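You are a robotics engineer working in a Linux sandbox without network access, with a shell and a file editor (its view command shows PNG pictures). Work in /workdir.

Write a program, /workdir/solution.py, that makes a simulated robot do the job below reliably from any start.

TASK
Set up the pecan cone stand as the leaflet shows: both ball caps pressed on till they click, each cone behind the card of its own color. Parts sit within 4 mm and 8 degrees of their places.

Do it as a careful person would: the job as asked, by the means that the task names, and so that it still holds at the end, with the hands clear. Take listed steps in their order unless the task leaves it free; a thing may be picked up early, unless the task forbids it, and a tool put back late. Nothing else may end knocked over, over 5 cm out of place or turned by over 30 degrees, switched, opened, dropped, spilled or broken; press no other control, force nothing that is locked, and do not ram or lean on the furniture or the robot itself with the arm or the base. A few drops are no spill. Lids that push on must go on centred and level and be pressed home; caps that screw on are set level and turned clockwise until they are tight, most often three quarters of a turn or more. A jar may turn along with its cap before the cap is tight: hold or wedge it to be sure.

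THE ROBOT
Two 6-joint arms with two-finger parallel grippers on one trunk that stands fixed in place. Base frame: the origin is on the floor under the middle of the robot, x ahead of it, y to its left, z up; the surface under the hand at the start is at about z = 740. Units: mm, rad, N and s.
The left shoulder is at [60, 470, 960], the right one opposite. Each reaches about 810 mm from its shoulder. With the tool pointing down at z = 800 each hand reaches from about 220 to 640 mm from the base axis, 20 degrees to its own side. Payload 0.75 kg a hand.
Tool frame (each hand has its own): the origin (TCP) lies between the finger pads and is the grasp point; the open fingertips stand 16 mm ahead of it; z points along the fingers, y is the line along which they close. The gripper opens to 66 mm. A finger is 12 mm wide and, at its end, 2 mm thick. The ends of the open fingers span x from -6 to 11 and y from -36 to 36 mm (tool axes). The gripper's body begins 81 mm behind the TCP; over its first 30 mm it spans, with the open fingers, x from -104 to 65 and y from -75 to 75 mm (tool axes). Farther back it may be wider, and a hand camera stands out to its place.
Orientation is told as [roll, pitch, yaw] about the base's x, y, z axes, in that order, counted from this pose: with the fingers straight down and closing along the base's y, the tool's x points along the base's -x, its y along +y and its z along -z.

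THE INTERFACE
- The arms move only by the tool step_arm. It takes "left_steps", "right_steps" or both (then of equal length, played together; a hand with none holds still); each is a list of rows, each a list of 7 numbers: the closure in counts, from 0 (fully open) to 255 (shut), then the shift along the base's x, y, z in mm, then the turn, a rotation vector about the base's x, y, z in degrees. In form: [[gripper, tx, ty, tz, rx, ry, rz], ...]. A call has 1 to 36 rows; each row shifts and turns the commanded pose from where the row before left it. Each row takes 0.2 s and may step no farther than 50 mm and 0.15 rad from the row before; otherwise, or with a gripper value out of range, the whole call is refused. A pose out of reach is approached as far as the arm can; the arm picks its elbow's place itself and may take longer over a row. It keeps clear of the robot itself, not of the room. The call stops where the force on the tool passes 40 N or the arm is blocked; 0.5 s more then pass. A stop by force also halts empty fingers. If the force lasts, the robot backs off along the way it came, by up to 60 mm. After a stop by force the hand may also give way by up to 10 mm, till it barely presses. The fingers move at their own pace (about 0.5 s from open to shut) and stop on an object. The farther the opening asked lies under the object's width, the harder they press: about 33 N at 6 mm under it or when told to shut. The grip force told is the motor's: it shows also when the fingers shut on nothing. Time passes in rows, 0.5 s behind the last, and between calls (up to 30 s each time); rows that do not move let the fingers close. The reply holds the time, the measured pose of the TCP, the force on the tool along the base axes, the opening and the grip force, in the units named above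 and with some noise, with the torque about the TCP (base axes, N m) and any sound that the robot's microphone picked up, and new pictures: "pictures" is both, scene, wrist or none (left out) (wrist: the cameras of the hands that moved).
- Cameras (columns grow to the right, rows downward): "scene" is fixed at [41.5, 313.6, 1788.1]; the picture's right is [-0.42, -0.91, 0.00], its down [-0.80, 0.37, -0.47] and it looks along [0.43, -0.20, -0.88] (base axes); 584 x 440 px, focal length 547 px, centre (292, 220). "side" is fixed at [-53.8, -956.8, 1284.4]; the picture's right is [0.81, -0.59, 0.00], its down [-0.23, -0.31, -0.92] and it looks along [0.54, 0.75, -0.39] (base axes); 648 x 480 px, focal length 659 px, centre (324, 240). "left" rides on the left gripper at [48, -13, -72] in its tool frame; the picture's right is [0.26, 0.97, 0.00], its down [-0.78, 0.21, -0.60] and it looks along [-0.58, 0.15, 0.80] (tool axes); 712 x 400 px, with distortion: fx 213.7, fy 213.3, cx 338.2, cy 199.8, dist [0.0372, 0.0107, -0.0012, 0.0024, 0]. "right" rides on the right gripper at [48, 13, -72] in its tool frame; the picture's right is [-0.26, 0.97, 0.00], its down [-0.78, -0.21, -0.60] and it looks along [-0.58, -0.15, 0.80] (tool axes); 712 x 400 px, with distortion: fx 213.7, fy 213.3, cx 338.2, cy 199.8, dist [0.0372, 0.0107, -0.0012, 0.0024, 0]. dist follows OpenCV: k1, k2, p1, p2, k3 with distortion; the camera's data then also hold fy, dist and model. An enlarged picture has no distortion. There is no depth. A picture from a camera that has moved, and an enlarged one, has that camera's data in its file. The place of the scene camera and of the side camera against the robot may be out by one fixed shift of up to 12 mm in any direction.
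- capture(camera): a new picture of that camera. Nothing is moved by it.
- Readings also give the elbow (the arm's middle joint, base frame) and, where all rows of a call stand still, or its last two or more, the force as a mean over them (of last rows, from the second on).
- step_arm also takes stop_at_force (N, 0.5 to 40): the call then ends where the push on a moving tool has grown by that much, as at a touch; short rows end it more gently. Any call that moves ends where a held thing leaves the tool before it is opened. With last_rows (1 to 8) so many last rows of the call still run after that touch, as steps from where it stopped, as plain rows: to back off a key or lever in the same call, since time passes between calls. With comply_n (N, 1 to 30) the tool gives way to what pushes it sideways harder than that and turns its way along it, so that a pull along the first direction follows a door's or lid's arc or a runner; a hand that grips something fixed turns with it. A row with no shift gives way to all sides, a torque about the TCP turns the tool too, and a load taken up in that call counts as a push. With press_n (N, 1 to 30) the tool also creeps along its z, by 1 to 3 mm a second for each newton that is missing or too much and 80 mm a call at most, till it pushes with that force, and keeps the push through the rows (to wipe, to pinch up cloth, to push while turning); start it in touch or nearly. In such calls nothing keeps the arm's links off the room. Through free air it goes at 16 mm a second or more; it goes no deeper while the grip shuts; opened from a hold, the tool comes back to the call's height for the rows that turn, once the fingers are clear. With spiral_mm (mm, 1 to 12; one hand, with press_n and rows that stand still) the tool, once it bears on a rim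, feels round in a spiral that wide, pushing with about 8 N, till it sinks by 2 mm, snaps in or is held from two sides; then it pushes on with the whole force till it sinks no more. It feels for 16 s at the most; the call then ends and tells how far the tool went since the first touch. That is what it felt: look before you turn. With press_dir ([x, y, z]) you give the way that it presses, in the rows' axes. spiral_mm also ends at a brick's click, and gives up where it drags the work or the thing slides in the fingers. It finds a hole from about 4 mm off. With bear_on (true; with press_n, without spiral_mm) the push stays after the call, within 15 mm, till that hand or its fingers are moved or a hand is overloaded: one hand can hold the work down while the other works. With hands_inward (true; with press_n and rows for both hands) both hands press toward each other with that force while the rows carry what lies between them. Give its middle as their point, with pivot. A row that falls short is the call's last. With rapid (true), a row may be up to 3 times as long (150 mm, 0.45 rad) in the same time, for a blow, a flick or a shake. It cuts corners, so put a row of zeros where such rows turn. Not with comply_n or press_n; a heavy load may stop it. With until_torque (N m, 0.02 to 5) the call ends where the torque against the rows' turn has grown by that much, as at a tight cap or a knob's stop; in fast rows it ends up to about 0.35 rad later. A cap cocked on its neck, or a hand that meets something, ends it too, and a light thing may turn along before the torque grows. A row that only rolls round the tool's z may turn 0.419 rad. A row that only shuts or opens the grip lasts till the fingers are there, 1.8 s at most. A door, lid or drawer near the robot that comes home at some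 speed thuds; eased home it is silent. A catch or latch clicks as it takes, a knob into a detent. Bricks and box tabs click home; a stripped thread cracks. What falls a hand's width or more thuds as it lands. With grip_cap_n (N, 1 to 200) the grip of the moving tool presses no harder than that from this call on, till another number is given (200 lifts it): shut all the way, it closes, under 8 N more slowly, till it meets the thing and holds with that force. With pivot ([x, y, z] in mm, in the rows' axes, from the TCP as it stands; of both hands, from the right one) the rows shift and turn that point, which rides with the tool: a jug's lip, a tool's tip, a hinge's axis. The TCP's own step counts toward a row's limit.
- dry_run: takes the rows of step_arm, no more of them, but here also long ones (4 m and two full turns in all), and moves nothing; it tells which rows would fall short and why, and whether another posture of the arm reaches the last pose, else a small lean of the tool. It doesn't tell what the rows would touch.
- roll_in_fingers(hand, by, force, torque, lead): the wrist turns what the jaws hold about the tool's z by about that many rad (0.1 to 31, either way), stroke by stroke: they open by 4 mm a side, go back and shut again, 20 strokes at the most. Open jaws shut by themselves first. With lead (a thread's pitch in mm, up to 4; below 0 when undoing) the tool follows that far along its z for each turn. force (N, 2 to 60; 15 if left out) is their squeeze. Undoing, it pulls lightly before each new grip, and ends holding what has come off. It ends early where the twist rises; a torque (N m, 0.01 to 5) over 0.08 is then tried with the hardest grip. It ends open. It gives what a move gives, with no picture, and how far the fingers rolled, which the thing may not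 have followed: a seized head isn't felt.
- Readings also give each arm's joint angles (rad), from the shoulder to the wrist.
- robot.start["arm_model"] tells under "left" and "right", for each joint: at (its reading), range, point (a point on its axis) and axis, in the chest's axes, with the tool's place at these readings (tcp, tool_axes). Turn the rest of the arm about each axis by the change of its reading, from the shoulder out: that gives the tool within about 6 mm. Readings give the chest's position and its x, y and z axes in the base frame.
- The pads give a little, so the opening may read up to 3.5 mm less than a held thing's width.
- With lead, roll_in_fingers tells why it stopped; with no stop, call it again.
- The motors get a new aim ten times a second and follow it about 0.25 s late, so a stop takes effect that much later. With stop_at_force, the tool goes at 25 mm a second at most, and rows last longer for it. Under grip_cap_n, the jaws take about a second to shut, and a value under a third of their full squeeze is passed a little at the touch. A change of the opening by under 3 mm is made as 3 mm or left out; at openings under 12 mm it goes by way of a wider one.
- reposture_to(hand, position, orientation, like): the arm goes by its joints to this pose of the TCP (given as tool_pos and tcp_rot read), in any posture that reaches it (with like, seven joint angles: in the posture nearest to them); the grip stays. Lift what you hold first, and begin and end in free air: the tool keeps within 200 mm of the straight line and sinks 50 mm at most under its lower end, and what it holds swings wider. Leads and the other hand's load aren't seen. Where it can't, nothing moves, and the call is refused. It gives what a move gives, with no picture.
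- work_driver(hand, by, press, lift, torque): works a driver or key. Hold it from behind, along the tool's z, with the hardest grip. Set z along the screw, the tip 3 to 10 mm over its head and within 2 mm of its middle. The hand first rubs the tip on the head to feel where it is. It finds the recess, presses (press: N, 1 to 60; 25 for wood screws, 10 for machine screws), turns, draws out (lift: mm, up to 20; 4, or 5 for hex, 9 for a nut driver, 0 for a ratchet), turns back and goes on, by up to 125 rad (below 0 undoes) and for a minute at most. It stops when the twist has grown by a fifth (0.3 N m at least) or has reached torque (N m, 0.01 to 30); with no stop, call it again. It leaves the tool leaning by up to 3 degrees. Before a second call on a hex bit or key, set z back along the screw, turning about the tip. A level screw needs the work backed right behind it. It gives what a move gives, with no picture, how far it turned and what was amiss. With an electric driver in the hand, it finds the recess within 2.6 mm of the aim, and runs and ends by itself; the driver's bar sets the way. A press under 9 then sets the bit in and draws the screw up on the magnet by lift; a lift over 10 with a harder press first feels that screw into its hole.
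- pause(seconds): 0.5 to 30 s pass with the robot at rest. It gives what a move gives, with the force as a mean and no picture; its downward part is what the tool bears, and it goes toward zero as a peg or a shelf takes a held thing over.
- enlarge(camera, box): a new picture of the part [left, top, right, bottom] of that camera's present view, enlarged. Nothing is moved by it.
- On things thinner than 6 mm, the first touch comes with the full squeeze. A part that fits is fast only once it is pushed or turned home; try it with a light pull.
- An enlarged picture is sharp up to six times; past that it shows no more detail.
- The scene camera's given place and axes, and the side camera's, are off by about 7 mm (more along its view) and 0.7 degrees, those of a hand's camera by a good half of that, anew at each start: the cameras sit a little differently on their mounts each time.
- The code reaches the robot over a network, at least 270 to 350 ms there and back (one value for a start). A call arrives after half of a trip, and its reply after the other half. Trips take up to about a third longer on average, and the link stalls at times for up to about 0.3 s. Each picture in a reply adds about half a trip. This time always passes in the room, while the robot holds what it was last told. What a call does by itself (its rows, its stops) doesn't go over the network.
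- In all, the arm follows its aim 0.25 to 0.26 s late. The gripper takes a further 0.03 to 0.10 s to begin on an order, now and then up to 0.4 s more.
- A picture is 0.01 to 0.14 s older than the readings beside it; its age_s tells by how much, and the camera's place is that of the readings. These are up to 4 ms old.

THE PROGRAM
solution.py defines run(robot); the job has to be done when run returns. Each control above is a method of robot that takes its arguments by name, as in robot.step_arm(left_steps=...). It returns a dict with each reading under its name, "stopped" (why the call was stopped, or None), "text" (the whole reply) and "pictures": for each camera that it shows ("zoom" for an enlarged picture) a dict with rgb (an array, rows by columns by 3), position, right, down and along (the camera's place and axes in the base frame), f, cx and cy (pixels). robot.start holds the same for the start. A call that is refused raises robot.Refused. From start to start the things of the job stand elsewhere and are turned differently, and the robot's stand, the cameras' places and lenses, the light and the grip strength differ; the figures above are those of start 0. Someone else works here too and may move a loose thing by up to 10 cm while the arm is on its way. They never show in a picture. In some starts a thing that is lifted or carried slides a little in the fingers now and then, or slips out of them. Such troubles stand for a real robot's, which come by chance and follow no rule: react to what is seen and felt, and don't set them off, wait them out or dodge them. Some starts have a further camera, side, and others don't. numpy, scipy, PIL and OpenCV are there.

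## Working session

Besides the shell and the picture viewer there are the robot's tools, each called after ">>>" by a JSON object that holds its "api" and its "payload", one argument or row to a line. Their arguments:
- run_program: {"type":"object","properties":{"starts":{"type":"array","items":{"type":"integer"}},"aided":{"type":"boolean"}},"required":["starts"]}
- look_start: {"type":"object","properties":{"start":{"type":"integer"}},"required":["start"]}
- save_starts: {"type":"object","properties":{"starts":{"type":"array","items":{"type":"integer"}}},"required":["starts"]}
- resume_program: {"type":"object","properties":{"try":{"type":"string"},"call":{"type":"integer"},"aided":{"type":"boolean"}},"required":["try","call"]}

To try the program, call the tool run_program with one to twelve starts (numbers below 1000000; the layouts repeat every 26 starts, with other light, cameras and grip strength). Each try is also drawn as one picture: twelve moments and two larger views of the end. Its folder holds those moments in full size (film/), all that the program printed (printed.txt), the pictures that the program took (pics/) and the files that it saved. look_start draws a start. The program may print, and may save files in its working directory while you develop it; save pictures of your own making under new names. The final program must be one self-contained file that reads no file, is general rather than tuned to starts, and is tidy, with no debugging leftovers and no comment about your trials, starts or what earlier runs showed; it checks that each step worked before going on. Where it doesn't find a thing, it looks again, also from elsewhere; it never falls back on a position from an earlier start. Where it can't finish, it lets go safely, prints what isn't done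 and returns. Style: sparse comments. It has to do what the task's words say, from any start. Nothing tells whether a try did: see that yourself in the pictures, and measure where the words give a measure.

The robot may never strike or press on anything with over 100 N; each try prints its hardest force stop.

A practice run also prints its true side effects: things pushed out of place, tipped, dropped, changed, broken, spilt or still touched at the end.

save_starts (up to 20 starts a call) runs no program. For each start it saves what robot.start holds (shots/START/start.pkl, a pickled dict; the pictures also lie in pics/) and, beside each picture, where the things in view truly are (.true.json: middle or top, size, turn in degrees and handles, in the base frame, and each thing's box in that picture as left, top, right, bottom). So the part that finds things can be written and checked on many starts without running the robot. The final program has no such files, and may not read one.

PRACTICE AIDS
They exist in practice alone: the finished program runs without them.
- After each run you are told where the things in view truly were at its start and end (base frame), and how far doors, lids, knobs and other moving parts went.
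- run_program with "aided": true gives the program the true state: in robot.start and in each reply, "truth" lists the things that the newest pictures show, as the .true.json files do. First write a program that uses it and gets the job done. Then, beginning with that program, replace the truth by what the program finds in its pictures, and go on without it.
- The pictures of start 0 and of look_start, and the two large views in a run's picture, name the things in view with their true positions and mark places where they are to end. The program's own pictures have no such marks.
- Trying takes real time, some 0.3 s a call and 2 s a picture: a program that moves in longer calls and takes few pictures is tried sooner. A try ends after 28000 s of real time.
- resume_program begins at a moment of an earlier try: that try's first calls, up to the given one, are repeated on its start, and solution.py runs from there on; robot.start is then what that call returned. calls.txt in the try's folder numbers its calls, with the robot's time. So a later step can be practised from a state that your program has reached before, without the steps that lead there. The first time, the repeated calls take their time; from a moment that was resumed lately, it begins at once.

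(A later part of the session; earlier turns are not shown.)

```bash
cd /workdir && cat src/i_skill.py src/f_sight.py
```

```text
# ---------------------------------------------------------------- handling

# how far the hand may run ahead of a thing that it slides
LEAD = np.array([7, 7, 0, 0, 0, rad(5)])


def surroundings(thing, margin):
    P = apply(thing.T, np.vstack(thing.shape.corners))
    return np.array(slices(np.c_[P.min(0) - margin, P.max(0) + margin]))


class Handler(Planner):
    """Takes things up, passes them on, slides them and lays them down."""

    def sight(self, cameras, P, focus):
        for thing, sure in zip(focus, self.look(cameras, P, focus)):
            if sure < 0.45:
                raise Trouble(f"the {thing} isn't to be seen where it should be")

    def line_up(self, arm, target, points, tolerance, onward=10, look=None):
        """Brings points that ride with the tool over their places; look, on the way, puts the target right."""
        for attempt in range(6):
            arm.descend(target(), onward, (0.7, 0.45, 0.33)[min(attempt, 2)])
            miss = arm.miss(target(), points)
            if look and attempt == 0:
                look()
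            elif norm(miss[:, :2], axis=1).max() < tolerance * (1 + 0.2 * attempt) and abs(miss[:, 2]).max() < 1.5:
                return

    def grasp(self, arm, thing, hold, grips):
        arm.set_fingers(grips.opening)
        above = lambda: raised(thing.T @ hold, grips.rise)
        self.travel(arm, above())
        close = self.snap(arm.name, np.vstack([round_about(apply(thing.T @ hold, TIP), 65), surroundings(thing, 25)]))
        sure, = self.fit([close], {thing: 5})
        for moved in self.review([close] + [self.snap(camera, round_about(thing.middle, 210)) for camera in self.fixed], thing):
            raise Trouble(f"the {moved} isn't where it was")
        if sure < 0.45:
            raise Trouble(f"the {thing} isn't to be seen where it should be")
        goal = aim = raised(thing.T @ hold, -grips.sink)
        leeway = 1.7 if thing.kind == "sign" else 1.0
        for tolerance in (2.2, 3, 4):
            self.line_up(arm, above, [TIP], leeway, grips.rise)
            arm.move(aim, speed=8)
            miss = arm.miss(goal, TIP)
            if norm(miss) < tolerance * leeway:
                return self.shut_on(arm, thing, hold, grips)
            if norm(miss) > 7 * leeway:
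                break
            aim = at(*np.clip(0.7 * miss, -2.5, 2.5)) @ goal
            arm.move(above(), speed=10)
        raise Trouble(f"the fingers don't get down round the {thing}")

    def shut_on(self, arm, thing, hold, grips):
        if arm.load > 8 and not grips.sink:
            arm.move(raised(arm.T, 1.5))
        slip = untwist(inv(arm.T) @ thing.T @ hold, TIP) * [1, 0, 1, 0, 1, 0]
        arm.set_fingers(0, grips.force)
        if not -4.5 < arm.width - grips.width < 3:
            raise Trouble(f"the fingers missed the {thing}")
        arm.grips, arm.least_width = grips, 0.7 * arm.width - 0.2
        arm.hold(thing, twist(slip, TIP) @ inv(hold))

    def take(self, arm, thing, hold, grips, tip=UPRIGHT):
        thing.berths = [thing.T]
        self.grasp(arm, thing, tip @ hold, grips)
        arm.hold(thing, arm.grip @ tip)
        arm.move(raised(arm.T, 13), speed=4)
        arm.move(raised(arm.T, grips.rise - 10), speed=10)

    def let_go(self, arm):
        arm.held = None
        arm.set_fingers(arm.grips.opening)
        arm.move(raised(arm.T, arm.grips.rise), speed=10)

    def shift(self, thing, grips, plan):
        """Takes a thing to the stop that a plan gives, if there is one; tells whether there was."""
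        cost, arm, hold, stop = plan
        if cost < np.inf:
            self.take(arm, thing, hold, grips)
            self.lay(arm, stop)
        return cost < np.inf

    def best_stance(self, arm, poses, rise, extra=0.0):
        """Of these poses for the held thing and of the turns that leave it looking the same, takes the handiest."""
        grips = copy(arm.grips)
        grips.poses, grips.costs = inv(arm.grip)[None], np.zeros(1)
        stances = Stances(self, arm, arm.held, poses, grips, max(rise, grips.rise), extra)
        if stances.least() == np.inf:
            raise Trouble(f"the {arm.held} sits awkwardly in the fingers")
        p = stances.best.argmin()
        arm.hold(arm.held, inv(stances.hold(p, 0)))
        return poses[p]

    def watch_held(self, arm, P, others=(), play=3):
        self.sight([arm.name, *self.fixed], P, {arm.held: play, **{t: play for t in others}})

    def lay(self, arm, T):
        thing = arm.held
        self.best_stance(arm, [T], 0)
        tool = lambda height: raised(T, height) @ inv(arm.grip)
        self.travel(arm, tool(25))
        P = surroundings(Thing(thing.kind, T=T), 35)
        self.watch_held(arm, P)
        self.line_up(arm, lambda: tool(12), [TIP], 2.0)
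        arm.move(tool(-2), speed=4)
        thing.T, thing.on = T, None
        for under in self.all(thing.kind):
            if norm(T[:3, 3] - raised(under.T, 10)[:3, 3]) < 15 and T[2, 3] > under.T[2, 3] + 5:
                thing.sit(under, inv(under.T) @ raised(at(*T[:2, 3], TABLE, yaw_of(T)), 10), sliding(1.5, 0.8))
        self.let_go(arm)
        self.sight([arm.name], P, {thing: 5})

    def back_off(self, arm):
        """Gets a hand clear of what it was working on; it keeps what it has lifted."""
        thing = arm.held
        if arm.has_dropped:
            self.lose(thing)
            arm.held = None
        elif thing and thing.kind in SLIDES and thing.T[2, 3] < TABLE + 4:
            thing.T, thing.on, arm.held = at(*thing.T[:2, 3], TABLE, yaw_of(thing.T)), None, None
        if arm.closure == 255 and not arm.held:
            arm.set_fingers(arm.width + 8)
        if arm.T[2, 3] < 1000:
            arm.sweep([arm.q, self.above(arm, arm.q, arm.T[2, 3] + 45)], speed=8)

    def recover(self):
        """Gets both hands out of the way, and looks where everything is."""
        arms = sorted(self.arms.values(), key=lambda arm: arm.held is not None)
        for arm in arms:
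            self.back_off(arm)
        for arm in 2 * arms:
            with suppress(Trouble):
                if arm.has_dropped:
                    self.back_off(arm)
                self.park(arm)
        views = [view for camera in self.fixed for view in self.overview(camera)]
        self.review(views)
        self.gather(views)
        self.look_about(views)

    def relay(self, thing, starts, ends, tip=UPRIGHT):
        """Takes a thing up and hands it to the other arm, if that gets it to its end; tells whether it does."""
        cost, arm, hold, meeting, holds = self.by_hand(thing, starts, ends)
        if cost < np.inf:
            self.take(arm, thing, hold, starts[0].grips, tip)
            self.hand_over(arm, meeting, holds)
        return cost < np.inf

    def hand_over(self, giver, T, holds):
        """Takes the held thing to T, where the other hand takes it over."""
        thing, taker, grips = giver.held, self.other(giver), giver.grips
        given, taken = holds
        turn = min(grips.turns, key=lambda turn: norm(turn @ inv(giver.grip) - given))
        giver.hold(thing, giver.grip @ inv(turn))
        self.travel(giver, T @ inv(giver.grip))
        taker.set_fingers(LIFTS[thing.kind].opening)
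        before = lambda: backed(thing.T @ taken, 45)
        self.travel(taker, before(), giving_way=False)
        P = round_about(thing.middle, 130)
        self.sight([taker.name, giver.name], P, {thing: 3})
        self.line_up(taker, before, [TIP], 1.5)
        taker.move(thing.T @ taken, speed=8)
        self.shut_on(taker, thing, taken, LIFTS[thing.kind])
        giver.held, thing.rest = None, 0
        giver.set_fingers(grips.opening)
        giver.move(backed(giver.T, 60), speed=12)
        self.park(giver)

    def slide(self, thing, way):
        """Slides a thing along as much of the way as one hold allows; tells whether there is one."""
        grips = SLIDES[thing.kind]
        options = self.stances(thing, way, grips)
        while True:
            costs = np.array([stances.best for stances in options])
            lasting = np.isfinite(costs.cumsum(1))
            gains = np.where(lasting, 1 - 0.25 * np.minimum(costs, 3), 0).sum(1)
            k, g = np.unravel_index(gains.argmax(), gains.shape)
            count = lasting[k, :, g].sum()
            if count < 2:
                return False
            if all(options[k].confirm(p, g) for p in range(count)):
                break
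        arm = options[k].arm
        self.grasp(arm, thing, grips.poses[g], grips)
        lead = np.zeros(6)
        for first in range(1, count, 3):
            part = way[first:min(first + 3, count)]
            arm.move(*(twist(lead, T[:3, 3]) @ T @ inv(arm.grip) for T in part), speed=8)
            self.set_level(arm, thing)
            lead = np.clip(0.5 * lead + 0.7 * untwist(part[-1] @ inv(thing.T), thing.T[:3, 3]), -LEAD, LEAD)
        arm.move(arm.T)
        thing.on = None
        self.let_go(arm)
        self.sight([arm.name, "scene"], surroundings(thing, 20), {thing: 5})
        return True

    def set_level(self, arm, thing):
        """Looks where a thing has got to that is held but lies on the table."""
        thing.T, thing.on, arm.held = at(*thing.T[:2, 3], TABLE, yaw_of(thing.T)), None, None
        self.sight([arm.name, "scene"], surroundings(thing, 20), {thing: 10})
        arm.hold(thing, inv(arm.T) @ thing.T)


# ---------------------------------------------------------------- what is where

KIT = (("base", None, 1), ("shelf", None, 2), ("sign", "dark", 1), ("cone", "red", 2), ("cone", "green", 2),
       ("cone", "blue", 2), ("cap", "red", 2), ("leaflet", "white", 1))
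WORK_MIDDLE, WORK_HALF = np.array([520.0, 0.0, TABLE]), np.array([330.0, 520.0])


def round_about(centre, half, height=0.0):
    """The corners of a box that stands on centre."""
    half = half * np.ones(2)
    return np.array(slices(((-half[0], half[0]), (-half[1], half[1]), (0, height)))) + centre


class Calibration:
    """The errors of an arm, as a freedom of the views of its camera."""

    def __init__(self, arm):
        self.arm, self.z, self.readings = arm, arm.errors / ERRORS, {}

    def set(self, z):
        for view, q in self.readings.items():
            view.T = squared_up(self.arm.camera_at(q, z * ERRORS) @ inv(self.arm.camera_at(q, self.z * ERRORS)) @ view.T)
        self.z, self.arm.errors = z, z * ERRORS
        self.arm.update()

    def slopes(self, q):
        T = self.arm.camera_at(q, self.z * ERRORS)
        moved = (self.arm.camera_at(q, (self.z + d) * ERRORS) for d in np.eye(len(ERRORS)) * 1e-3)
        return np.array([untwist(M @ inv(T), T[:3, 3]) for M in moved]).T * 1e3

    def motion(self, trace):
        if trace.view not in self.readings:
            return np.zeros((len(trace), len(ERRORS)))
        return -trace.motion(trace.view.eye) @ self.slopes(self.readings[trace.view])


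class Snapshot:
    """The state of a fit, and how good it is."""

    def __init__(self, movable, freedoms, merit=-np.inf, sure=()):
        self.poses, self.zs = {m: squared_up(m.T) for m in movable}, {f: f.z for f in freedoms}
        self.merit, self.sure = merit, sure

    def restore(self):
        for m, T in self.poses.items():
            m.T = T
        for freedom, z in self.zs.items():
            freedom.z = z


class Scene:
    """The things on the table and the cameras that keep track of them."""

    def __init__(self, robot):
        self.robot, self.things, self.edge = robot, [], None
        # each thing that has yet to be found, with those that sit on it
        self.lost = [stocked_rack()] + [[Thing(kind, paint)] for kind, paint, count in KIT for _ in range(count)]
        self.arms = {name: Arm(robot, name) for name in SIDES}
        self.lenses = {name: View(picture) for name, picture in robot.start["pictures"].items()}
        self.fixed = {name: lens.T for name, lens in self.lenses.items() if name not in SIDES}

    def all(self, kind, paint=None):
        return [t for t in self.things if t.kind == kind and paint in (None, t.paint)]

    def family(self, thing):
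        return [thing] + [member for t in self.things if t.on is thing for member in self.family(t)]

    def screens(self):
        return [part for arm in self.arms.values() for part in arm.bodies]

    def lens(self, camera):
        arm, like = self.arms.get(camera), self.lenses[camera]
        T = arm.camera_on(arm.T, arm.errors) if arm else self.fixed[camera]
        return Lens(T, like.f, like.c, like.w, like.h, self.screens())

    def snap(self, camera, P):
        """A picture of the camera, enlarged to hold the points P."""
        lens = self.lens(camera)
        size = np.array([lens.w, lens.h])
        uv = np.clip(lens.project(np.asarray(P))[0], 0, size)
        half = size / 2 * np.clip((np.ptp(uv, axis=0) / size).max(), 1 / 6, 1)
        middle = np.clip((uv.min(0) + uv.max(0)) / 2, half, size - half)
        box = np.r_[middle - half, middle + half].round().astype(int).tolist()
        view = View(self.robot.enlarge(camera=camera, box=box)["pictures"]["zoom"], camera)
        if camera in self.arms:
            self.arms[camera].stand_at(view.T @ inv(self.arms[camera].mount))
        view.T, view.screens = self.lens(camera).T, [copy(part) for part in self.screens()]
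        return view

    def lose(self, thing, fallen=True):
        group = self.family(thing)
        self.things, thing.on = [t for t in self.things if t not in group], None
        thing.fallen = fallen and thing.kind not in ("base", "rack")
        self.lost.append(group)

    def gather(self, views, centre=WORK_MIDDLE, half=WORK_HALF):
        """Adds those of the lost things that show in the views; for a fallen one, the first has to be a hand's."""
        for group in [group for group in self.lost if views[0].camera in self.arms or not group[0].fallen]:
            sure, T = detect(views, group, centre, half, self.things)
            if sure > 0.68:
                self.lost.remove(group)
                self.things += group
                self.find_at(group, T, views[0])

    def find_at(self, group, T, view):
        """Notes where a thing has turned up, how it lies and on what."""
        put(group, T)
        thing, rests = group[0], [rest for rest, _ in RESTS[group[0].kind]]
        thing.on, thing.rest = None, int(np.argmin([tilt_of(T @ inv(rest)) for rest in rests]))
        if thing.rest and thing.kind in BLANKS and upside_down(view, thing):
            thing.T = thing.T @ twist(np.r_[0, 0, 0, np.pi * Y], thing.shape.middle)
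        floors = [t for t in self.things if t.kind in FLOORS and t.middle[2] < thing.middle[2] - 4 and gap(thing, t, 3) < 3]
        lie = thing.T @ inv(rests[thing.rest])
        if floors and thing.fallen:
            thing.on = max(floors, key=lambda t: t.middle[2])
        elif tilt_of(lie) < rad(4) and abs(lie[2, 3] - TABLE) < 3.5:
            put(group, at(*lie[:2, 3], TABLE, yaw_of(lie)) @ rests[thing.rest])
            thing.fallen = False

    def review(self, views, sought=None):
        """Looks anew for the things that the views should show and hardly do; gives those that have moved or gone."""
        changed = []
        near_by = [t for t in self.things if not sought or norm(t.middle - sought.middle) < 120 + t.shape.radius]
        for thing in sorted(near_by, key=lambda t: t.on is not None):
            if thing not in self.things or thing.kind == "leaflet" or isinstance(thing.on, Arm):
                continue
            group, before = self.family(thing), copy(thing)
            others = [t for t in self.things if t not in group]
            sure = quality([Trace(view, group, others, most=150) for view in views], thing)
            shown = share_shown(views, group, others)
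            if sure > (0.93 if thing is sought else 0.6) or shown < 0.3 or thing.fallen and sure > 0.5:
                continue
            near, T = rate(views, group, before.T, others)
            far, S = detect(views, group, before.middle, (140, 140), others)
            if far > max(near + (0.04 if thing is sought or not sought else 0.2), 0.68):
                T = S
            elif near < max(sure + 0.1, 0.68) or thing.on is not None:
                T = before.T
            put(group, before.T)
            if norm(apply(T, thing.shape.middle) - before.middle) > 4:
                self.find_at(group, T, views[0])
                changed.append(thing)
            elif max(sure, near) < 0.3 and (thing is sought or thing.on is None and shown > 0.6):
                self.lose(thing)
                changed.append(thing)
        return changed

    def find_edge(self, views):
        """Where the table ends on the robot's side."""
        xs = np.arange(360.0, 150, -3)
        P = np.array([[(x, y, TABLE) for y in range(-400, 500, 20)] for x in xs])
        drops = []
        for view in views:
            v, u, shown = view.pixels(P)
            light = np.where(shown & ~view.covered(self.things)[v, u], tone(view.smooth[v, u])[..., 0], np.nan)
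            drops.append(light[:-4] - light[4:])
        drops = np.hstack(drops)
        steep = ((drops > 0.15).sum(1) > 0.6 * np.isfinite(drops).sum(1) + 3)
        nearest = min(apply(t.T, t.shape.wires)[:, 0].min() for t in self.things)
        self.edge = min(xs[4:][steep].max() + 3, nearest) if steep.any() else nearest

    def freedom(self, thing, scale):
        if thing.on is None or thing.fallen:
            L = spread((0.6, 0.6, 0.3), 0.35) if thing.fallen else sliding(0.6, 0.35)
            return Freedom(self.family(thing), L * scale, thing.middle)
        home = thing.on.T @ thing.seat
        pivot = apply(home, thing.pivot)
        L = np.kron(np.eye(2), home[:3, :3]) @ thing.play * scale
        return Freedom(self.family(thing), L, pivot, untwist(thing.T @ inv(home), pivot))

    def look(self, cameras, P, focus):
        """Fits all that shows round the points P to new pictures.

        focus tells for some things how many times their usual play they may be off; gives how sure each of them is."""
        return self.fit([self.snap(camera, P) for camera in cameras], focus)

    def fit(self, views, focus):
        groups = [[t for t in self.family(thing) if t is thing or t not in focus] for thing in focus]
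        groups.append([t for t in self.things if not any(t in group for group in groups)])
        traced = lambda: [[Trace(v, group, self.things, most=300) for v in views if group] for group in groups]
        arms = {}
        for name, arm in self.arms.items():
            riding = [m for v in views if v.camera == name for m in (v, *v.screens)] + [arm.held] * bool(arm.held)
            if riding:
                arms[arm] = Freedom(riding, spread(1.6, 0.4), arm.T[:3, 3] - arm.bias[:3], arm.bias)
        own = {thing: self.freedom(thing, focus.get(thing, 1)) for thing in self.things}
        freedoms = [*arms.values(), *own.values(), *map(Swell, views)]
        freedoms += [Freedom([v], spread(0.6, 0.05), next(iter([*focus, *self.things])).middle) for v in views if v.camera in self.fixed]
        movable = views + self.things + [part for view in views for part in view.screens]
        best = first = Snapshot(movable, freedoms)
        for afresh, arms_by, things_too in ((True, 0, False), (True, 1, True), (False, len(groups), False), (False, 0, True)):
            (first if afresh else best).restore()
            traces = traced()
            for freedom in arms.values():
                search([t for some in traces[::-1][:arms_by] for t in some if len(t) > 15], freedom)
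            for thing, some in zip(focus, traces * things_too):
                search(some, own[thing], scale=3 if isinstance(thing.on, Arm) and not afresh and best.sure[0] < 0.6 else 1)
            for reaches in ((5, 4, 3), (2, 2)):
                traces = traced()
                refine(sum(traces, []), freedoms, reaches)
            sure = [quality(some, thing) for thing, some in zip(focus, traces)]
            stray = sum(f.z @ f.z for f in arms.values())
            merit = np.mean(sure or 0) + 0.3 * support(traces[-1]) - 0.002 * stray - 0.01 * (best is not first)
            if merit > best.merit:
                best = Snapshot(movable, freedoms, merit, sure)
            if min(best.sure, default=0) > 0.8:
                break
        best.restore()
        sure, biases = best.sure, {arm: f.L @ f.z for arm, f in arms.items()}
        for arm, bias in biases.items():
            arm.bias = bias
            if arm.held:
                arm.grip = squared_up(inv(arm.place(arm.bodies, arm.q, arm.width)) @ arm.held.T)
            arm.update()
        for card in self.all("card") * bool(min(sure, default=0) > 0.6):
            for view in views * (card.paint is None):
                card.tones.append(tone(view.smooth[within(Trace(view, [card], self.things), card)]))
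        return sure
```

```bash
cd /workdir && cat src/g_motion.py src/c_parts.py
```

```text
# ---------------------------------------------------------------- getting about

PLATFORM = 172
CALIBRATION_VIEWS = (((420, -300, 960), 0, 0, 0), ((430, -250, 960), 90, 0, 0), ((430, -250, 960), -70, 0, 0),
                     ((450, -120, 960), -30, 30, 50), ((330, -120, 950), 50, 0, 0), ((400, -80, 950), 50, 35, 50),
                     ((300, -100, 950), 140, 20, 50), ((330, -330, 980), 20, 35, 30), ((400, -200, 960), 30, 30, 80),
                     ((380, -150, 980), -20, 15, 0), ((450, -200, 990), 110, 25, 20), ((350, -220, 970), 60, 40, 30))


def pointing(position, yaw=0.0, lean=0.0, toward=0.0):
    """A tool pose: fingers down, turned by yaw, then leaning toward a heading; in degrees."""
    return pose(rot(rz(rad(toward)) @ -Y * rad(lean)) @ rz(rad(yaw)) @ DOWN, position)


def grown_way(start, goal, clear):
    """A way through the joints' space, found by growing a tree of clear moves from either end; or None."""
    rng = np.random.default_rng(0)
    trees = [[start]], [[goal]]
    nearest = lambda tree, q: min(tree, key=lambda way: norm((way[-1] - q) * SWEEP))
    for k in range(1200):
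        toward = start + (goal - start) * rng.random(6) + rng.normal(size=6) * 0.45 - [0, 0.4, 0, 0, 0, 0]
        toward = np.clip(toward, LOW + 0.05, HIGH - 0.05)
        way = nearest(trees[k % 2], toward)
        q = way[-1] + (toward - way[-1]) * min(1, rng.uniform(30, 150) / norm((toward - way[-1]) * SWEEP))
        if clear(way[-1], q):
            trees[k % 2].append(way + [q])
            rest = nearest(trees[1 - k % 2], q)
            if clear(q, rest[-1]):
                way = (way + [q] + rest[::-1])[::-1 if k % 2 else 1]
                short = way[:1]
                while len(way) > 1:
                    way = way[next(i for i in range(len(way) - 1, 0, -1) if i == 1 or clear(way[0], way[i])):]
                    short.append(way[0])
                return short
    return None


class Cell(Scene):
    """The scene, with ways through it for the arms."""

    def __init__(self, robot):
        super().__init__(robot)
        self.table = body(0.0, 0.0, slices(((0, 1200), (-1200, 900), (600, TABLE))), pitch=5000)
        # the robot's own platform, and what lies to both sides of the work
        self.bounds = [body(margin, 0.0, slices(limits), pitch=5000) for margin, limits in (
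            (5.0, ((-300, PLATFORM), (-700, 700), (600, 835))), (-20.0, ((-300, 1200), (590, 900), (600, 2000))),
            (5.0, ((200, 1200), (-1200, -590), (600, 860))))]
        self.parks = {}

    def other(self, arm):
        return next(a for a in self.arms.values() if a is not arm)

    def room(self, arm, q, width, others, limit, load=None):
        """The least room, beyond their margins, between others and the arm at q with a load (shape and grip)."""
        T = arm.place(arm.ghosts, q, width)
        moving = arm.ghosts + ([Thing("load", T=T @ load[1], shape=load[0])] if load else [])
        apart = norm(np.array([m.middle for m in moving])[:, None] - [o.middle for o in others], axis=2)
        apart -= np.add.outer([m.shape.radius for m in moving], [o.shape.radius for o in others])
        for i, k in zip(*np.nonzero(apart < limit + 30)):
            margin = moving[i].margin + others[k].margin
            limit = min(limit, gap(moving[i], others[k], limit + margin) - margin)
        return limit

    def obstacles(self, *without):
        return [t for t in self.things if t not in without] + self.bounds + [self.table]

    def above(self, arm, q, height, inward=0):
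        """The readings with the tool raised from where it is at q, and drawn in toward the shoulder."""
        T = arm.place(arm.ghosts, q, arm.width)
        T[2, 3] = max(T[2, 3], height)
        toward = unit((shoulder(arm.side) - T[:3, 3]) * [1, 1, 0])
        ways = (arm.solve(pose(p=toward * d) @ T) for d in range(inward, inward + 200, 20))
        return next((way for way in ways if way is not None), q)

    def route(self, arm, goal, apart):
        """Joint readings to pass through on a clear way to goal, or None; there the arms are so far apart."""
        load = arm.held and (arm.held.shape, arm.grip)
        others = self.obstacles(arm.held) + self.other(arm).bodies
        room = lambda q, limit: self.room(arm, q, arm.width, others, limit, load)
        if self.room(arm, goal, arm.width, self.other(arm).bodies, apart, load) < apart:
            return None
        ends = [(q, room(q, 25)) for q in (arm.q, goal)]

        @cache
        def clear(a, b):
            a, b = np.array(a), np.array(b)
            length, gone = norm((b - a) * SWEEP), 0
            while gone < length:
                q = a + (b - a) * gone / length
                need = min(20, *(min(r - 2, 10) + 0.08 * norm((q - end) * SWEEP) for end, r in ends))
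                spare = room(q, need + 40) - need
                if spare < 0:
                    return False
                gone += spare + max(need, 5) * 0.7
            return True

        options = [[arm.q, goal]]
        for height in (830, 880, 930, 990, 1050, 1110):
            a, b = (self.above(arm, q, height) for q in (arm.q, goal))
            for inward in (0, 100, 200):
                via = [self.above(arm, q, height, inward) for q in (arm.q, goal)]
                options += [[arm.q, via[0], goal], [arm.q, via[1], goal], [arm.q, *via, goal], [arm.q, a, *via, b, goal]]
        for option in sorted(options, key=lambda o: norm(np.diff(o, axis=0) * SWEEP, axis=1).sum()):
            if all(clear(tuple(a), tuple(b)) for a, b in zip(option, option[1:])):
                return option
        return grown_way(arm.q, goal, lambda a, b: clear(tuple(a), tuple(b))) if apart < 10 else None

    def travel(self, arm, T, giving_way=True):
        """Takes the tool to T by a clear way; the other arm makes room if it has to."""
        if not arm.aim_known:
            arm.reset_aim()
        far = norm(T[:3, 3] - arm.T[:3, 3]) > 80
        if far:
            arm.bias = np.zeros(6)
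            arm.update()
        goal = arm.solve(T)
        if goal is None:
            raise Trouble(f"out of the {arm.name} arm's reach")
        route = self.route(arm, goal, 30 if giving_way else 2)
        if route is None and giving_way:
            self.park(self.other(arm))
            route = self.route(arm, goal, 2)
        if route is None:
            raise Trouble(f"no clear way for the {arm.name} arm")
        arm.sweep(route)
        if far:
            arm.reset_aim()

    def park(self, arm):
        self.travel(arm, self.parks[arm.name], giving_way=False)

    def parking_places(self, arm):
        """Poses out of the way, those first that hide least of the table from the fixed cameras."""
        P = WORK_MIDDLE + np.c_[np.mgrid[-280:281:40, -480:481:40].reshape(2, -1).T, np.zeros(15 * 25)]
        places = []
        for heading in (-70, -40, -10, 20, 50) if arm.side > 0 else (-5, -25, -45):
            T = pointing(shoulder(arm.side) + rz(rad(heading)) @ [270, 0, 110], heading)
            arm.place(arm.ghosts, arm.solve(T), OPEN)
            hidden = sum((~in_sight(eye[:3, 3], P, arm.ghosts)).mean() * (1 if name == "scene" else 0.3)
                         for name, eye in self.fixed.items())
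            places.append((hidden + 0.0002 * arm.side * heading, T))
        return [T for _, T in sorted(places, key=lambda place: place[0])]

    def overview(self, camera):
        views = [self.snap(camera, round_about(np.array([500, y, TABLE]), (260, 200))) for y in (300, 20, -270)]
        for view in views:
            view.doubt = (12.0, 0.5)
        return views

    def survey(self):
        """Finds the kit, and calibrates the cameras and the arms on it."""
        places = {name: self.parking_places(arm) for name, arm in self.arms.items()}
        views = []
        for turn in (1, 0):
            self.parks = {name: some[0 if turn else -1] for name, some in places.items()}
            for name, arm in self.arms.items():
                self.travel(arm, self.parks[name])
            views += self.overview("scene")
            self.gather(views[-3:])
            if len(self.lost) < 4:
                break
        if len(self.lost) > 9:
            raise Trouble("the kit isn't to be seen")
        self.parks = {name: some[0] for name, some in places.items()}
        views = self.calibrate(views)
        self.find_edge(views)
        for thing in [t for t in self.things if t.on is None]:
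            traces = [Trace(view, self.family(thing), self.things) for view in views]
            if max(quality([trace], thing) * (len(trace) > 10) for trace in traces) < 0.6 or support(traces) < 0.4:
                self.lose(thing, fallen=False)
        self.gather(views)
        self.look_about([view for view in views if view.camera in self.fixed])
        return True

    def look_about(self, views):
        """Searches the table for lost parts with the hands' cameras, first where such a part last was."""
        wanted = lambda: [group[0] for group in self.lost if group[0].kind != "leaflet"]
        spots = [np.array([x, y, TABLE]) for x in (340, 520, 700) for y in (-390, -130, 130, 390)]
        spots += [np.r_[thing.middle[:2], TABLE] for thing in wanted() if thing.fallen]
        while wanted() and spots:
            spot = spots.pop(np.argmin([norm(spot - wanted()[0].middle) for spot in spots]))
            arm = self.arms["left" if spot[1] > 0 else "right"]
            ahead = unit((spot - shoulder(arm.side)) * [1, 1, 0])
            heading = deg(np.arctan2(ahead[1], ahead[0]))
            lean = np.clip((norm(spot - shoulder(arm.side)) - 420) / 10, 0, 30)
            with suppress(Trouble):
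                self.travel(arm, pointing(spot - (40 + 5 * lean) * ahead + 240 * Z, heading, lean, heading))
                close = self.snap(arm.name, round_about(spot, 150))
                self.fit([close], {})
                self.gather([close, *(view for view in views if view.inside(view.project(spot)[0]))], spot, (160, 190))

    def calibrate(self, views):
        fits = {name: Calibration(arm) for name, arm in self.arms.items()}
        freedoms = [*fits.values(), Freedom(self.things, sliding(15, 0.8), WORK_MIDDLE)]
        freedoms += [self.freedom(thing, 5) for thing in self.things if thing.on is None]
        marks = [t for t in self.things if t.kind != "leaflet"]
        freedoms.append(Freedom(views, spread(9, 0.7), views[0].eye))
        traces = [Trace(view, marks) for view in views]
        doubt = refine(traces, freedoms, (5, 4, 3))
        for k, (name, arm) in enumerate(self.arms.items()):
            fit, own = fits[name], slice(k * len(ERRORS), (k + 1) * len(ERRORS))
            for (x, y, z), yaw, lean, toward in CALIBRATION_VIEWS:
                if len(fit.readings) == 8:
                    break
                try:
                    self.travel(arm, pointing((x, y if arm.side > 0 else 80 - y, z), arm.side * yaw, lean, arm.side * toward))
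                except Trouble:
                    continue
                view = self.snap(name, apply(self.lens(name).T, [(-100, -93, 100), (110, 30, 100)]))
                J, expected = fit.slopes(arm.q), view.T
                S = J @ doubt[own, own] @ J.T + spread(2.5, 0.5) ** 2 + spread((12, 12, 0), 0) ** 2 * (not fit.readings)
                free = Freedom([view] + view.screens, 1.3 * np.linalg.cholesky(S), view.eye)
                search([Trace(view, marks)], free, 1500)
                trace = Trace(view, marks)
                refine([trace], [free], (5, 4, 3, 2))
                if support([trace]) > 0.55:
                    eye = expected[:3, 3]
                    freedoms.append(Freedom([view], spread(0.4, 0.08), eye, untwist(view.T @ inv(expected), eye)))
                    fit.readings[view] = arm.q
                    traces.append(trace)
                    doubt = refine(traces, freedoms, (3, 2))
            self.park(arm)
            if len(fit.readings) < 5:
                raise Trouble(f"the {name} arm couldn't be calibrated")
        for camera in self.fixed.keys() - {"scene"}:
            some = [Trace(view, marks) for view in self.overview(camera)]
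            free = Freedom([trace.view for trace in some], spread(10, 0.7), self.fixed[camera][:3, 3])
            search(some, free, 1500)
            refine(some, [free], (5, 4, 3, 2))
            if support(some) > 0.6:
                freedoms.append(free)
                traces += some
        views = [trace.view for trace in traces]
        refine([Trace(view, marks) for view in views], freedoms, (3, 2, 2))
        self.fixed = {view.camera: view.T for view in views if view.camera in self.fixed}
        return views


# ---------------------------------------------------------------- the kit

TABLE = 740.0
COLOURS = {"red": -68.0, "green": 0.0, "blue": 68.0}
END, FRONT, BACK = 112.0, -22.0, 50.0
CONE_RIM = 112.8
CONE_SLOPE = np.arctan2(24.0 - 1.3, CONE_RIM)


def base_shape():
    s = Shape()
    s.rim(0, 0, 16, 256, 172, 1, 7)
    s.box((-128, 128), (-86, 86), (0, 16))
    for u in (-END, END):
        s.rim(u, 14, 16, 11.2, 129.4, -1)
    for u in COLOURS.values():
        s.rim(u, -72, 16, 57.2, 3, -1)
    return s


def shelf_shape():
    s = Shape()
    s.rim(0, 0, 10, 250, 54, 1, 6)
    s.box((-125, 125), (-27, 27), (0, 10))
    for u, r in ((-END, 4.6), (-68, 16), (0, 16), (68, 16), (END, 4.6)):
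        s.ring(np.array([u, 0, 10]), r, -1, Z, True)
    return s


def board_shape():
    s = Shape()
    s.prism([(-64, 0), (64, 0), (64, 110), (6, 110), (6, 82), (-64, 82)], 10, np.array([Y, Z, X]).T)
    s.box((-5, 5), (-64, 64), (0, 82))
    s.box((-5, 5), (6, 64), (0, 110))
    s.peg(0, -36, 82, 104)
    s.peg(0, 36, 110, 132)
    return s


def post_shape():
    s = Shape()
    s.turned(0, 0, 0, 9, 70, 9)
    s.ring(np.array([0, 0, 70.7]), 8.7, 1)
    s.ring(np.array([0, 0, 0.3]), 8.7, 1, -Z)
    s.peg(0, 0, 71, 85)
    return s


def plate_shape(length, thick, height):
    s = Shape()
    x = length / 2
    s.prism([(-x, 0), (x, 0), (x, height), (-x, height)], thick, np.array([X, Z, -Y]).T)
    s.box((-x, x), (-thick / 2, thick / 2), (0, height))
    return s


def cone_shape():
    s = Shape()
    s.turned(0, 0, 0, 1.3, CONE_RIM, 24.0)
    s.ring(np.array([0, 0, CONE_RIM]), 24.0, 1)
    s.turned(0, 0, CONE_RIM, 22, 122, 9, drawn=False)
    return s


def cap_shape():
    s = Shape()
    s.knob((6.9, 0), (10.7, 5.1), (12, 11), (10.6, 17), (6.9, 20.9), (2.9, 22.5))
    return s


def rack_shape():
    s = Shape()
    s.rim(0, 0, 16, 230, 156, 1, 7)
    s.box((-115, 115), (-78, 78), (0, 16))
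    return s


def leaflet_shape():
    s = Shape()
    up, out = rx(rad(-32)) @ Z, rx(rad(-32)) @ -Y
    corners = [np.array([x, 0, 8]) + h * up for x, h in ((-210, 0), (210, 0), (210, 297), (-210, 297))]
    for a, b in zip(corners, np.roll(corners, -1, 0)):
        s.line(a, b, out, unit(np.cross(b - a, out)))
    s.solid(corners + [(x, 160, 0) for x in (-210, 210)])
    return s


SHAPES = {kind: shape.bound() for kind, shape in {
    "base": base_shape(), "shelf": shelf_shape(), "board": board_shape(), "post": post_shape(),
    "sign": plate_shape(250, 16, 44), "card": plate_shape(56, 2, 40), "cone": cone_shape(), "cap": cap_shape(),
    "rack": rack_shape(), "leaflet": leaflet_shape()}.items()}

# the ways in which things lie on the table, the usual one first, each with the turn (degrees) that changes nothing
UPRIGHT = np.eye(4)
RESTS = {"base": [(UPRIGHT, 360)], "rack": [(UPRIGHT, 360)], "leaflet": [(UPRIGHT, 360)], "shelf": [(UPRIGHT, 180)],
         "cap": [(UPRIGHT, 1)], "cone": [(pose(ry(np.pi / 2 - CONE_SLOPE), (-60, 0, 1.3)), 360)],
         "post": [(UPRIGHT, 1), (pose(ry(np.pi / 2), (-42, 0, 9)), 360)],
         "board": [(UPRIGHT, 360), *((pose(ry(s * np.pi / 2), (-66 * s, 0, 5)), 360) for s in (1, -1))],
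         "sign": [(UPRIGHT, 180), (pose(rx(np.pi / 2), (0, 22, 8)), 180)],
         "card": [(UPRIGHT, 180), (pose(rx(np.pi / 2), (0, 20, 1)), 180)]}
# a blank patch of the face (x and z), where there would be print if the thing were upside down
BLANKS = {"sign": np.s_[-11:-5:0.5, 15:29:0.5], "card": np.s_[-20:20:0.5, 10:17:0.5]}
# the flat parts that something may fall on
FLOORS = {"rack": 16, "base": 16, "shelf": 10}


class Thing:
    def __init__(self, kind, paint=None, T=UPRIGHT, shape=None):
        self.kind, self.paint, self.T = kind, paint, T
        self.shape = shape or SHAPES[kind]
        # what it sits on or in, its place there, and the spread of its pose about that place and a pivot
        self.on, self.seat, self.play, self.pivot = None, None, None, self.shape.middle
        self.blur, self.margin = 0.2, 0.0
        # its place in the rack, whether it has clicked onto a peg, and the tones in which it has shown
        self.home, self.fast, self.tones = None, False, []
        # which of its rests it is in, whether it lies loosely as it fell, and the poses that it may have fallen into
        self.rest, self.fallen, self.berths = 0, False, []

    def __str__(self):
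        return f"{self.paint} {self.kind}" if self.paint and self.kind in ("cone", "card") else self.kind

    def sit(self, on, seat, play, pivot=(0, 0, 0)):
        self.on, self.seat, self.play, self.pivot, self.fallen = on, seat, play, np.array(pivot, float), False

    @property
    def middle(self):
        return apply(self.T, self.shape.middle)


def stocked_rack():
    rack = Thing("rack")
    parts = [Thing("board", "white", at(x, 0, 6)) for x in (-92, -42)]
    parts += [Thing("post", "white", at(8, y, 6)) for y in (-42, 42)]
    parts += [Thing("card", None, at(72, y, 6)) for y in (-44, 4, 52)]
    for part in parts:
        part.sit(rack, part.T, sliding(0.5, 0.4))
        part.home = part.T[:3, 3]
    return [rack] + parts
```

```bash
cd /workdir && cat src/e_arm.py; cat dev/t6.py dev/drops.py dev/mk.py
```

```text
# ---------------------------------------------------------------- arms

UPPER, FORE, HAND, BEND = 305.94, 300.0, 199.7, 0.1974
LOW, HIGH = np.array([[-2.0, -1.5, 0.42, -2.7, 0.2, -2.98], [2.0, 1.21, 2.9, 2.7, 2.14, 2.98]])
SWEEP = np.array([550, 550, 450, 220, 220, 150])
SIDES = {"left": -1.0, "right": 1.0}
TIP, OPEN = np.array([3.5, 0.0, 16.0]), 66.0

# how far each joint trails its aim (rad): by the weights' levers, by torque (N m), by friction, which grows with the load
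SAG = np.array([[0, 0, 0, 0], [-45, -35, -6.4, -0.4], [0, -32.5, -25.5, -12.8],
                [0, 0, -43.4, 5.9], [0, 0, -17.4, -2.5], [0, 0, 0, 6.8]]) / 1000
SOFTNESS = 1 / np.array([60.0, 265, 227, 56, 150, 56])
FRICTION, FRICTION_GROWTH = np.array([2.1, 2, 3.3, 1.4, 2.5, 2.3]) / 1000, np.array([0, 0.62, 0.51, 0, 0, 0])
# how far a joint goes before its friction is taken to have turned, and before it trails steadily
REVERSAL, RUN_UP = np.array([[3, 0.7, 1.5, 4, 3, 4], [9, 8, 24, 8, 12, 8]]) / 1000

# spread of what calibration finds: joint offsets, flex of shoulder and elbow, the camera's mount, height
ERRORS = np.r_[rad([1.5, 1, 1, 3, 2, 3]), 0.01, 0.01, 4, 4, 6, rad([0.4, 0.4, 0.4]), 2]


def shoulder(side):
    return np.array([60.0, -470.0 * side, 960.0])


def chain(side, q):
    """The tool's pose, the joints' axes, a point on each, and the frames of upper arm and forearm."""
    waist = rz(side * q[0])
    upper, fore = waist @ ry(q[1] + BEND), waist @ ry(q[1] + q[2])
    rolled = fore @ rz(side * q[3])
    R = rolled @ ry(q[4]) @ rz(side * q[5])
    top = shoulder(side)
    elbow = top + upper[:, 2] * UPPER
    wrist = elbow + fore[:, 2] * FORE
    axes = np.array([side * Z, waist[:, 1], waist[:, 1], side * fore[:, 2], rolled[:, 1], side * R[:, 2]])
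    points = np.array([top, top, elbow, wrist, wrist, wrist])
    return pose(R, wrist + R[:, 2] * HAND), axes, points, (pose(upper, top), pose(rolled, elbow))


def forward(side, q):
    return chain(side, q)[0]


def jacobian(side, q, pivot):
    _, axes, points, _ = chain(side, q)
    return np.vstack([np.cross(axes, pivot - points).T, axes.T])


def inverse(side, T):
    """Joint angles for one or many poses, with the elbow up and the wrist bent forward; straight if out of reach."""
    x, y, z = np.moveaxis(T[..., :3, 3] - HAND * T[..., :3, 2] - shoulder(side), -1, 0)
    d = np.clip(np.sqrt(x * x + y * y + z * z), 100, UPPER + FORE - 0.01)
    heading, pitch = np.arctan2(y, x), np.arctan2(np.hypot(x, y), z)
    q1 = pitch - np.arccos((UPPER ** 2 + d * d - FORE ** 2) / (2 * UPPER * d)) - BEND
    pitch = pitch + np.arccos((FORE ** 2 + d * d - UPPER ** 2) / (2 * FORE * d))
    c, s, cp, sp = (f(a)[..., None] for a in (heading, pitch) for f in (np.cos, np.sin))
    ahead, across, up = c * T[..., 0, :3] + s * T[..., 1, :3], c * T[..., 1, :3] - s * T[..., 0, :3], T[..., 2, :3]
    under, along = cp * ahead - sp * up, sp * ahead + cp * up
    return np.stack([side * heading, q1, pitch - q1, side * np.arctan2(across[..., 2], under[..., 2]),
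                     np.arccos(np.clip(along[..., 2], -1, 1)), side * np.arctan2(along[..., 1], -along[..., 0])], -1)


def levers(side, q):
    """For each joint, the levers (m) of weights at elbow, wrist, along the tool and beside it."""
    T, axes, points, _ = chain(side, q)
    arms = np.array([points[2] - points[1], points[3] - points[2], 200 * T[:3, 2], 200 * T[:3, 0]])
    carried = np.arange(6)[:, None] <= [1, 2, 5, 5]
    return axes @ np.cross(Z, arms).T * carried / 1000


def body(margin, blur, *solids, pitch=6.0):
    """A thing without edges to look for, given by convex solids and the room to be kept round it."""
    shape = Shape()
    for corners in solids:
        shape.solid(corners)
    thing = Thing("body", shape=shape.bound(pitch))
    thing.margin, thing.blur = margin, blur
    return thing


def slices(*levels):
    return [(x, y, z) for xs, ys, zs in levels for x in xs for y in ys for z in zs]


def arm_bodies(side):
    """Two fingers, hand, forearm and upper arm."""
    fingers = []
    for s in (1, -1):
        tip, pad = ((-1.5, 8.5), (0, 2 * s), [16]), ((-7, 11.5), (1.5 * s, 8 * s), [0])
        neck, root = ((-21, 19), (5 * s, 22 * s), [-38]), ((-22, 26), (6 * s, 29 * s), (-52, -81))
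        fingers.append(body(1.0, 1.5, slices(tip, pad, neck), slices(neck, root), pitch=3.0))
    hand = body(4.0, 3.0, slices(((-24, 24), (-75, 75), (-108, -81))), slices(((-33, 33), (-38, 38), (-215, -95))),
                slices(((36, 64), (13 * side - 13, 13 * side + 13), (-96, -66))),
                slices(((-100, -56), (-23, 23), [-92]), ((-106, -30), (-23, 23), [-112]), ((-70, -30), (-23, 23), [-138])))
    fore = body(12.0, 8.0, slices(((-25, 25), (-25, 25), (0, 190))), slices(((-28, 28), (-38, 38), (190, 325))), pitch=15.0)
    upper = body(15.0, 10.0, slices(((-85, 30), (-40, 40), (0, 335))), pitch=25.0)
    return fingers + [hand, fore, upper]


class Trouble(Exception):
    """A step didn't go as planned; the thing at hand is then looked for and taken up anew."""


class Arm:
    """One arm. Its true pose T is its reading, put right by the calibration and by the last look."""

    def __init__(self, robot, name):
        self.robot, self.name, self.side = robot, name, SIDES[name]
        self.errors, self.bias = np.zeros(len(ERRORS)), np.zeros(6)
        self.bodies, self.ghosts = arm_bodies(self.side), arm_bodies(self.side)
        self.closure, self.snapped = 0, False
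        # the thing in the fingers, its pose in the tool's frame, the kind of hold, and the opening below which it is lost
        self.held, self.grip, self.grips, self.least_width = None, None, None, 0.0
        # for each joint: what it trails beyond the model when it goes back and forth, and the way it last went
        self.trail, self.way = np.zeros((2, 6)), np.zeros(6)
        self.note(robot.start)
        self.mount = inv(forward(self.side, self.q)) @ camera_pose(robot.start["pictures"][name])
        self.aim, self.aim_known = forward(self.side, self.q), False

    def note(self, reply):
        roll, pitch, yaw = reply[self.name + "_tcp_rot"]
        self.width, self.joints = reply[self.name + "_gripper_width"], list(reply[self.name + "_joint angles"])
        self.load = reply[self.name + "_contact_force"][2]
        self.stand_at(pose(rz(yaw) @ ry(pitch) @ rx(roll) @ DOWN, reply[self.name + "_tool_pos"]))

    def stand_at(self, reading):
        self.q = inverse(self.side, reading)
        self.update()

    def update(self):
        self.T = self.place(self.bodies, self.q, self.width)
        if self.held:
            self.held.T = self.T @ self.grip

    def flexed(self, q, errors):
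        q = q + errors[:6]
        q[1:3] += errors[6:8] * (levers(self.side, q)[1:3, :2].sum(1) - [0.4, 0.25]) / 0.25
        return q

    def place(self, bodies, q, width):
        """Puts the bodies where the arm is at these readings; gives the tool's pose."""
        T, _, _, (upper, fore) = chain(self.side, self.flexed(q, self.errors))
        T = twist(self.bias + np.r_[0, 0, self.errors[14], 0, 0, 0], T[:3, 3]) @ T
        for thing, frame in zip(bodies, (T @ at(y=width / 2), T @ at(y=-width / 2), T, fore, upper)):
            thing.T = frame
        return T

    def camera_on(self, T, errors):
        return T @ twist(errors[8:14], self.mount[:3, 3]) @ self.mount

    def camera_at(self, q, errors):
        return self.camera_on(at(z=errors[14]) @ forward(self.side, self.flexed(q, errors)), errors)

    def solve(self, T):
        """The readings at which the tool is truly at T, or None."""
        q = inverse(self.side, twist(-self.bias - np.r_[0, 0, self.errors[14], 0, 0, 0], T[:3, 3]) @ T)
        if q[2] < BEND + 0.05:
            return None
        q -= self.errors[:6]
        q -= self.flexed(q, self.errors) - q - self.errors[:6]
        return q if (q > LOW).all() and (q < HIGH).all() else None

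    def aim_for(self, q, force=np.zeros(3)):
        torque = jacobian(self.side, q, forward(self.side, q)[:3, 3])[:3].T @ force / 1000
        sag = (levers(self.side, q) * SAG).sum(1) + SOFTNESS * torque
        back, forth = self.trail
        return q + sag + self.way * (FRICTION + FRICTION_GROWTH * abs(sag)) + back + (forth - back) * (1 + self.way) / 2

    def play(self, aims):
        """Sends joint aims as rows of the tool's pose."""
        for first in range(0, len(aims), 36):
            rows = []
            for q in aims[first:first + 36]:
                T = forward(self.side, q)
                step = np.r_[T[:3, 3] - self.aim[:3, 3], deg(rotvec(T[:3, :3] @ self.aim[:3, :3].T))]
                step /= max(1, norm(step[:3]) / 49, norm(step[3:]) / 8.5)
                rows.append([self.closure, *step.tolist()])
                self.aim = pose(rot(rad(step[3:])) @ self.aim[:3, :3], self.aim[:3, 3] + step[:3])
            self.send(rows)

    def send(self, rows, **options):
        self.heed(self.robot.step_arm(**{self.name + "_steps": rows}, **options))

    def heed(self, reply):
        self.note(reply)
        self.snapped |= bool(re.search("heard:.*(snap|click)", reply["text"]))
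        if reply["stopped"]:
            self.aim, self.aim_known = forward(self.side, self.q), False
            if "left the tool" in reply["stopped"]:
                self.least_width = np.inf
        if self.has_dropped:
            raise Trouble(f"the {self.held} slipped out of the {self.name} hand")
        if reply["stopped"]:
            raise Trouble(f"the {self.name} arm was stopped")

    @property
    def has_dropped(self):
        return self.held is not None and self.width < self.least_width

    def reset_aim(self):
        """Tells the robot outright where to aim, since the sum of many rows drifts; in free air only."""
        if not self.aim_known:
            self.way[:] = 0
        aim = self.aim if self.aim_known else forward(self.side, self.aim_for(self.q))
        angles = Rotation.from_matrix(aim[:3, :3] @ DOWN).as_euler("xyz").tolist()
        with suppress(self.robot.Refused):
            reply = self.robot.reposture_to(hand=self.name, position=aim[:3, 3].tolist(), orientation=angles, like=self.joints)
            self.aim, self.aim_known = aim, True
            self.heed(reply)

    def follow(self, path, learn=0.0):
        """Runs through joint readings, and learns that share of what the joints still lack at the end."""
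        aims, before = [], self.q
        for q in path:
            self.way = np.clip(self.way + (q - before) / REVERSAL, -1, 1)
            aims.append(self.aim_for(q))
            before = q
        self.play(aims + aims[-1:])
        shares = learn * (0.65 + 0.35 * np.outer([-1, 1], self.way))
        self.trail = np.clip(self.trail + shares * (path[-1] - self.q), -0.012, 0.012)

    def sweep(self, route, speed=38.0):
        """Goes through joint readings, by straight lines in the joints' space."""
        path = []
        for a, b in zip(route, route[1:]):
            rows = max(norm((b - a) * SWEEP), 315 * norm(b - a)) / speed
            if rows > 0.05:
                path += [a + (b - a) * t for t in eased(rows)]
        self.follow(path or route[-1:])

    def straight(self, A, B, speed):
        """Joint readings along the line from A to B at speed mm a row, or None beyond the reach."""
        xi = untwist(B @ inv(A), A[:3, 3])
        path = [self.solve(between(A, B, t)) for t in eased(max(norm(xi[:3]), 300 * norm(xi[3:])) / speed)]
        if any(q is None for q in path) or abs(np.diff([path[0]] + path, axis=0)).max() > 1:
            return None
        return path

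    def move(self, *poses, speed=15.0):
        paths = [self.straight(A, B, speed) for A, B in zip((self.T,) + poses, poses)]
        if None in paths:
            raise Trouble(f"out of the {self.name} arm's reach")
        self.follow(sum(paths, []))

    def descend(self, T, onward, learn):
        """Comes down to T in free air. Each joint takes a run-up, so that its friction is as on the way onward."""
        goals = [self.solve(goal) for goal in (raised(self.T, 5), raised(T, 11), T, raised(T, -onward))]
        if any(q is None for q in goals):
            raise Trouble(f"out of the {self.name} arm's reach")
        up, top, q, end = goals
        way = np.where(end - q > -0.2 * REVERSAL, 1, -1)
        top = q - way * np.maximum(way * (q - top), RUN_UP)
        there = [up + (top - up) * t for t in eased(norm((top - up) * SWEEP) / 14 + 0.01)]
        self.follow([up] + there + [top + (q - top) * t for t in (0, 0, 0.3, 0.6, 0.85, 1)], learn)

    def push(self, *forces):
        """Bears down where the tool stands, with one force (N) after the other."""
        self.way = np.sign(np.linalg.solve(jacobian(self.side, self.q, self.T[:3, 3]), -np.eye(6)[2])) * [0, 1, 1, 0, 0, 0]
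        self.play([self.aim_for(self.q, -force * Z) for force in forces])

    def hold(self, thing, grip):
        """Takes it that the thing sits in the fingers at grip, but may have slid along the pads."""
        self.held, self.grip, tool = thing, grip, inv(grip)
        thing.sit(self, grip, spread((1.0, 0.4, 1.0), (0.7, 1.5, 0.5), tool[:3, :3]), apply(tool, TIP))
        self.update()

    def miss(self, T, points):
        """How far points that ride with the tool are from where they would be with the tool at T."""
        return apply(T, points) - apply(self.T, points)

    def set_fingers(self, width, force=200):
        self.closure = int(np.clip(round((OPEN - width) / 0.2588), 0, 255))
        self.send([[self.closure, 0, 0, 0, 0, 0, 0]] * (3 if force > 100 else 7), grip_cap_n=force)


def eased(rows):
    """Shares of a way of so many full rows, with a gentle start and end."""
    n = int(np.ceil(rows)) + (2 if rows > 1 else 0)
    steps = np.minimum(np.minimum(np.arange(n) + 1, n - np.arange(n) - 0.3) / 2.2, 1) if n > 1 else np.ones(1)
    return np.cumsum(steps) / steps.sum()
import hooks,drops,os,traceback,resource,re as _re
from hooks import say
_run=run
def run(robot):
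    cfg={}; exec(open('/workdir/dev/cfg.py').read(),cfg)
    start=int(_re.search(r'start(\d+)',os.getcwd()).group(1))
    open('cfg.py','w').write(open('/workdir/dev/cfg.py').read())
    if start in cfg.get('NO_SIDE',()): robot.start['pictures'].pop('side',None)
    robot=hooks.install(globals(),robot); hooks.trace(globals())
    for name in ('survey','bring_base','fill','inspect','recover'):
        def wrapped(self,*a,f=getattr(Job,name),name=name):
            r=f(self,*a); hooks.checkpoint(self,a[0].name if a else name); return r
        setattr(Job,name,wrapped)
    drops.install(globals(),cfg,start,say)
    try: _run(robot)
    except Exception: say(traceback.format_exc()); print('CRASH',traceback.format_exc()[-200:])
    say('END rss',resource.getrusage(resource.RUSAGE_SELF).ru_maxrss//1024)
import numpy as np
def install(G,cfg,start,say):
    Job,Trouble,norm,SWEEP=G['Job'],G['Trouble'],G['norm'],G['SWEEP']
    drops=dict(cfg.get('DROPS',{}).get(start,{})); ONLY=cfg.get('ONLY',())
    if isinstance(ONLY,dict): ONLY=ONLY.get(start,())
    def drop(arm):
        say('TEST DROP',arm.held,'from',arm.held.T[:3,3].round(0)); thing,arm.held=arm.held,None
        arm.set_fingers(min(arm.width+14,66)); arm.set_fingers(0); arm.held=thing; arm.least_width=np.inf
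        raise Trouble(f'the {thing} slipped out (test)')
    put_up=Job.put_up
    def put_up2(self,arm,place):
        share=drops.pop(place.name,None)
        if share is None: return put_up(self,arm,place)
        if share==0: drop(arm)
        def sweep(route,speed=38.0):
            del arm.sweep
            d=np.r_[0,np.cumsum(norm(np.diff(route,axis=0)*SWEEP,axis=1))]; k=np.searchsorted(d,share*d[-1]*.999)
            q=route[k-1]+(route[k]-route[k-1])*(share*d[-1]-d[k-1])/(d[k]-d[k-1]); arm.sweep(list(route[:k])+[q]); drop(arm)
        arm.sweep=sweep
        return put_up(self,arm,place)
    Job.put_up=put_up2
    if ONLY:
        fill=Job.fill
        Job.fill=lambda s,p: fill(s,p) if any(w in p.name for w in ONLY) else True
        Job.inspect=lambda s: True
"""mk.py [test file] : builds solution.py from src (+ a development tail)"""
import glob,sys
src=''.join(open(f).read() for f in sorted(glob.glob('/workdir/src/[a-z]_*.py')))
if len(sys.argv)>1: src+='\n\nimport sys; sys.path.insert(0,"/workdir/dev")\n'+open(sys.argv[1]).read()
compile(src,'solution.py','exec'); open('/workdir/solution.py','w').write(src); print(len(src.splitlines()),'lines')
```

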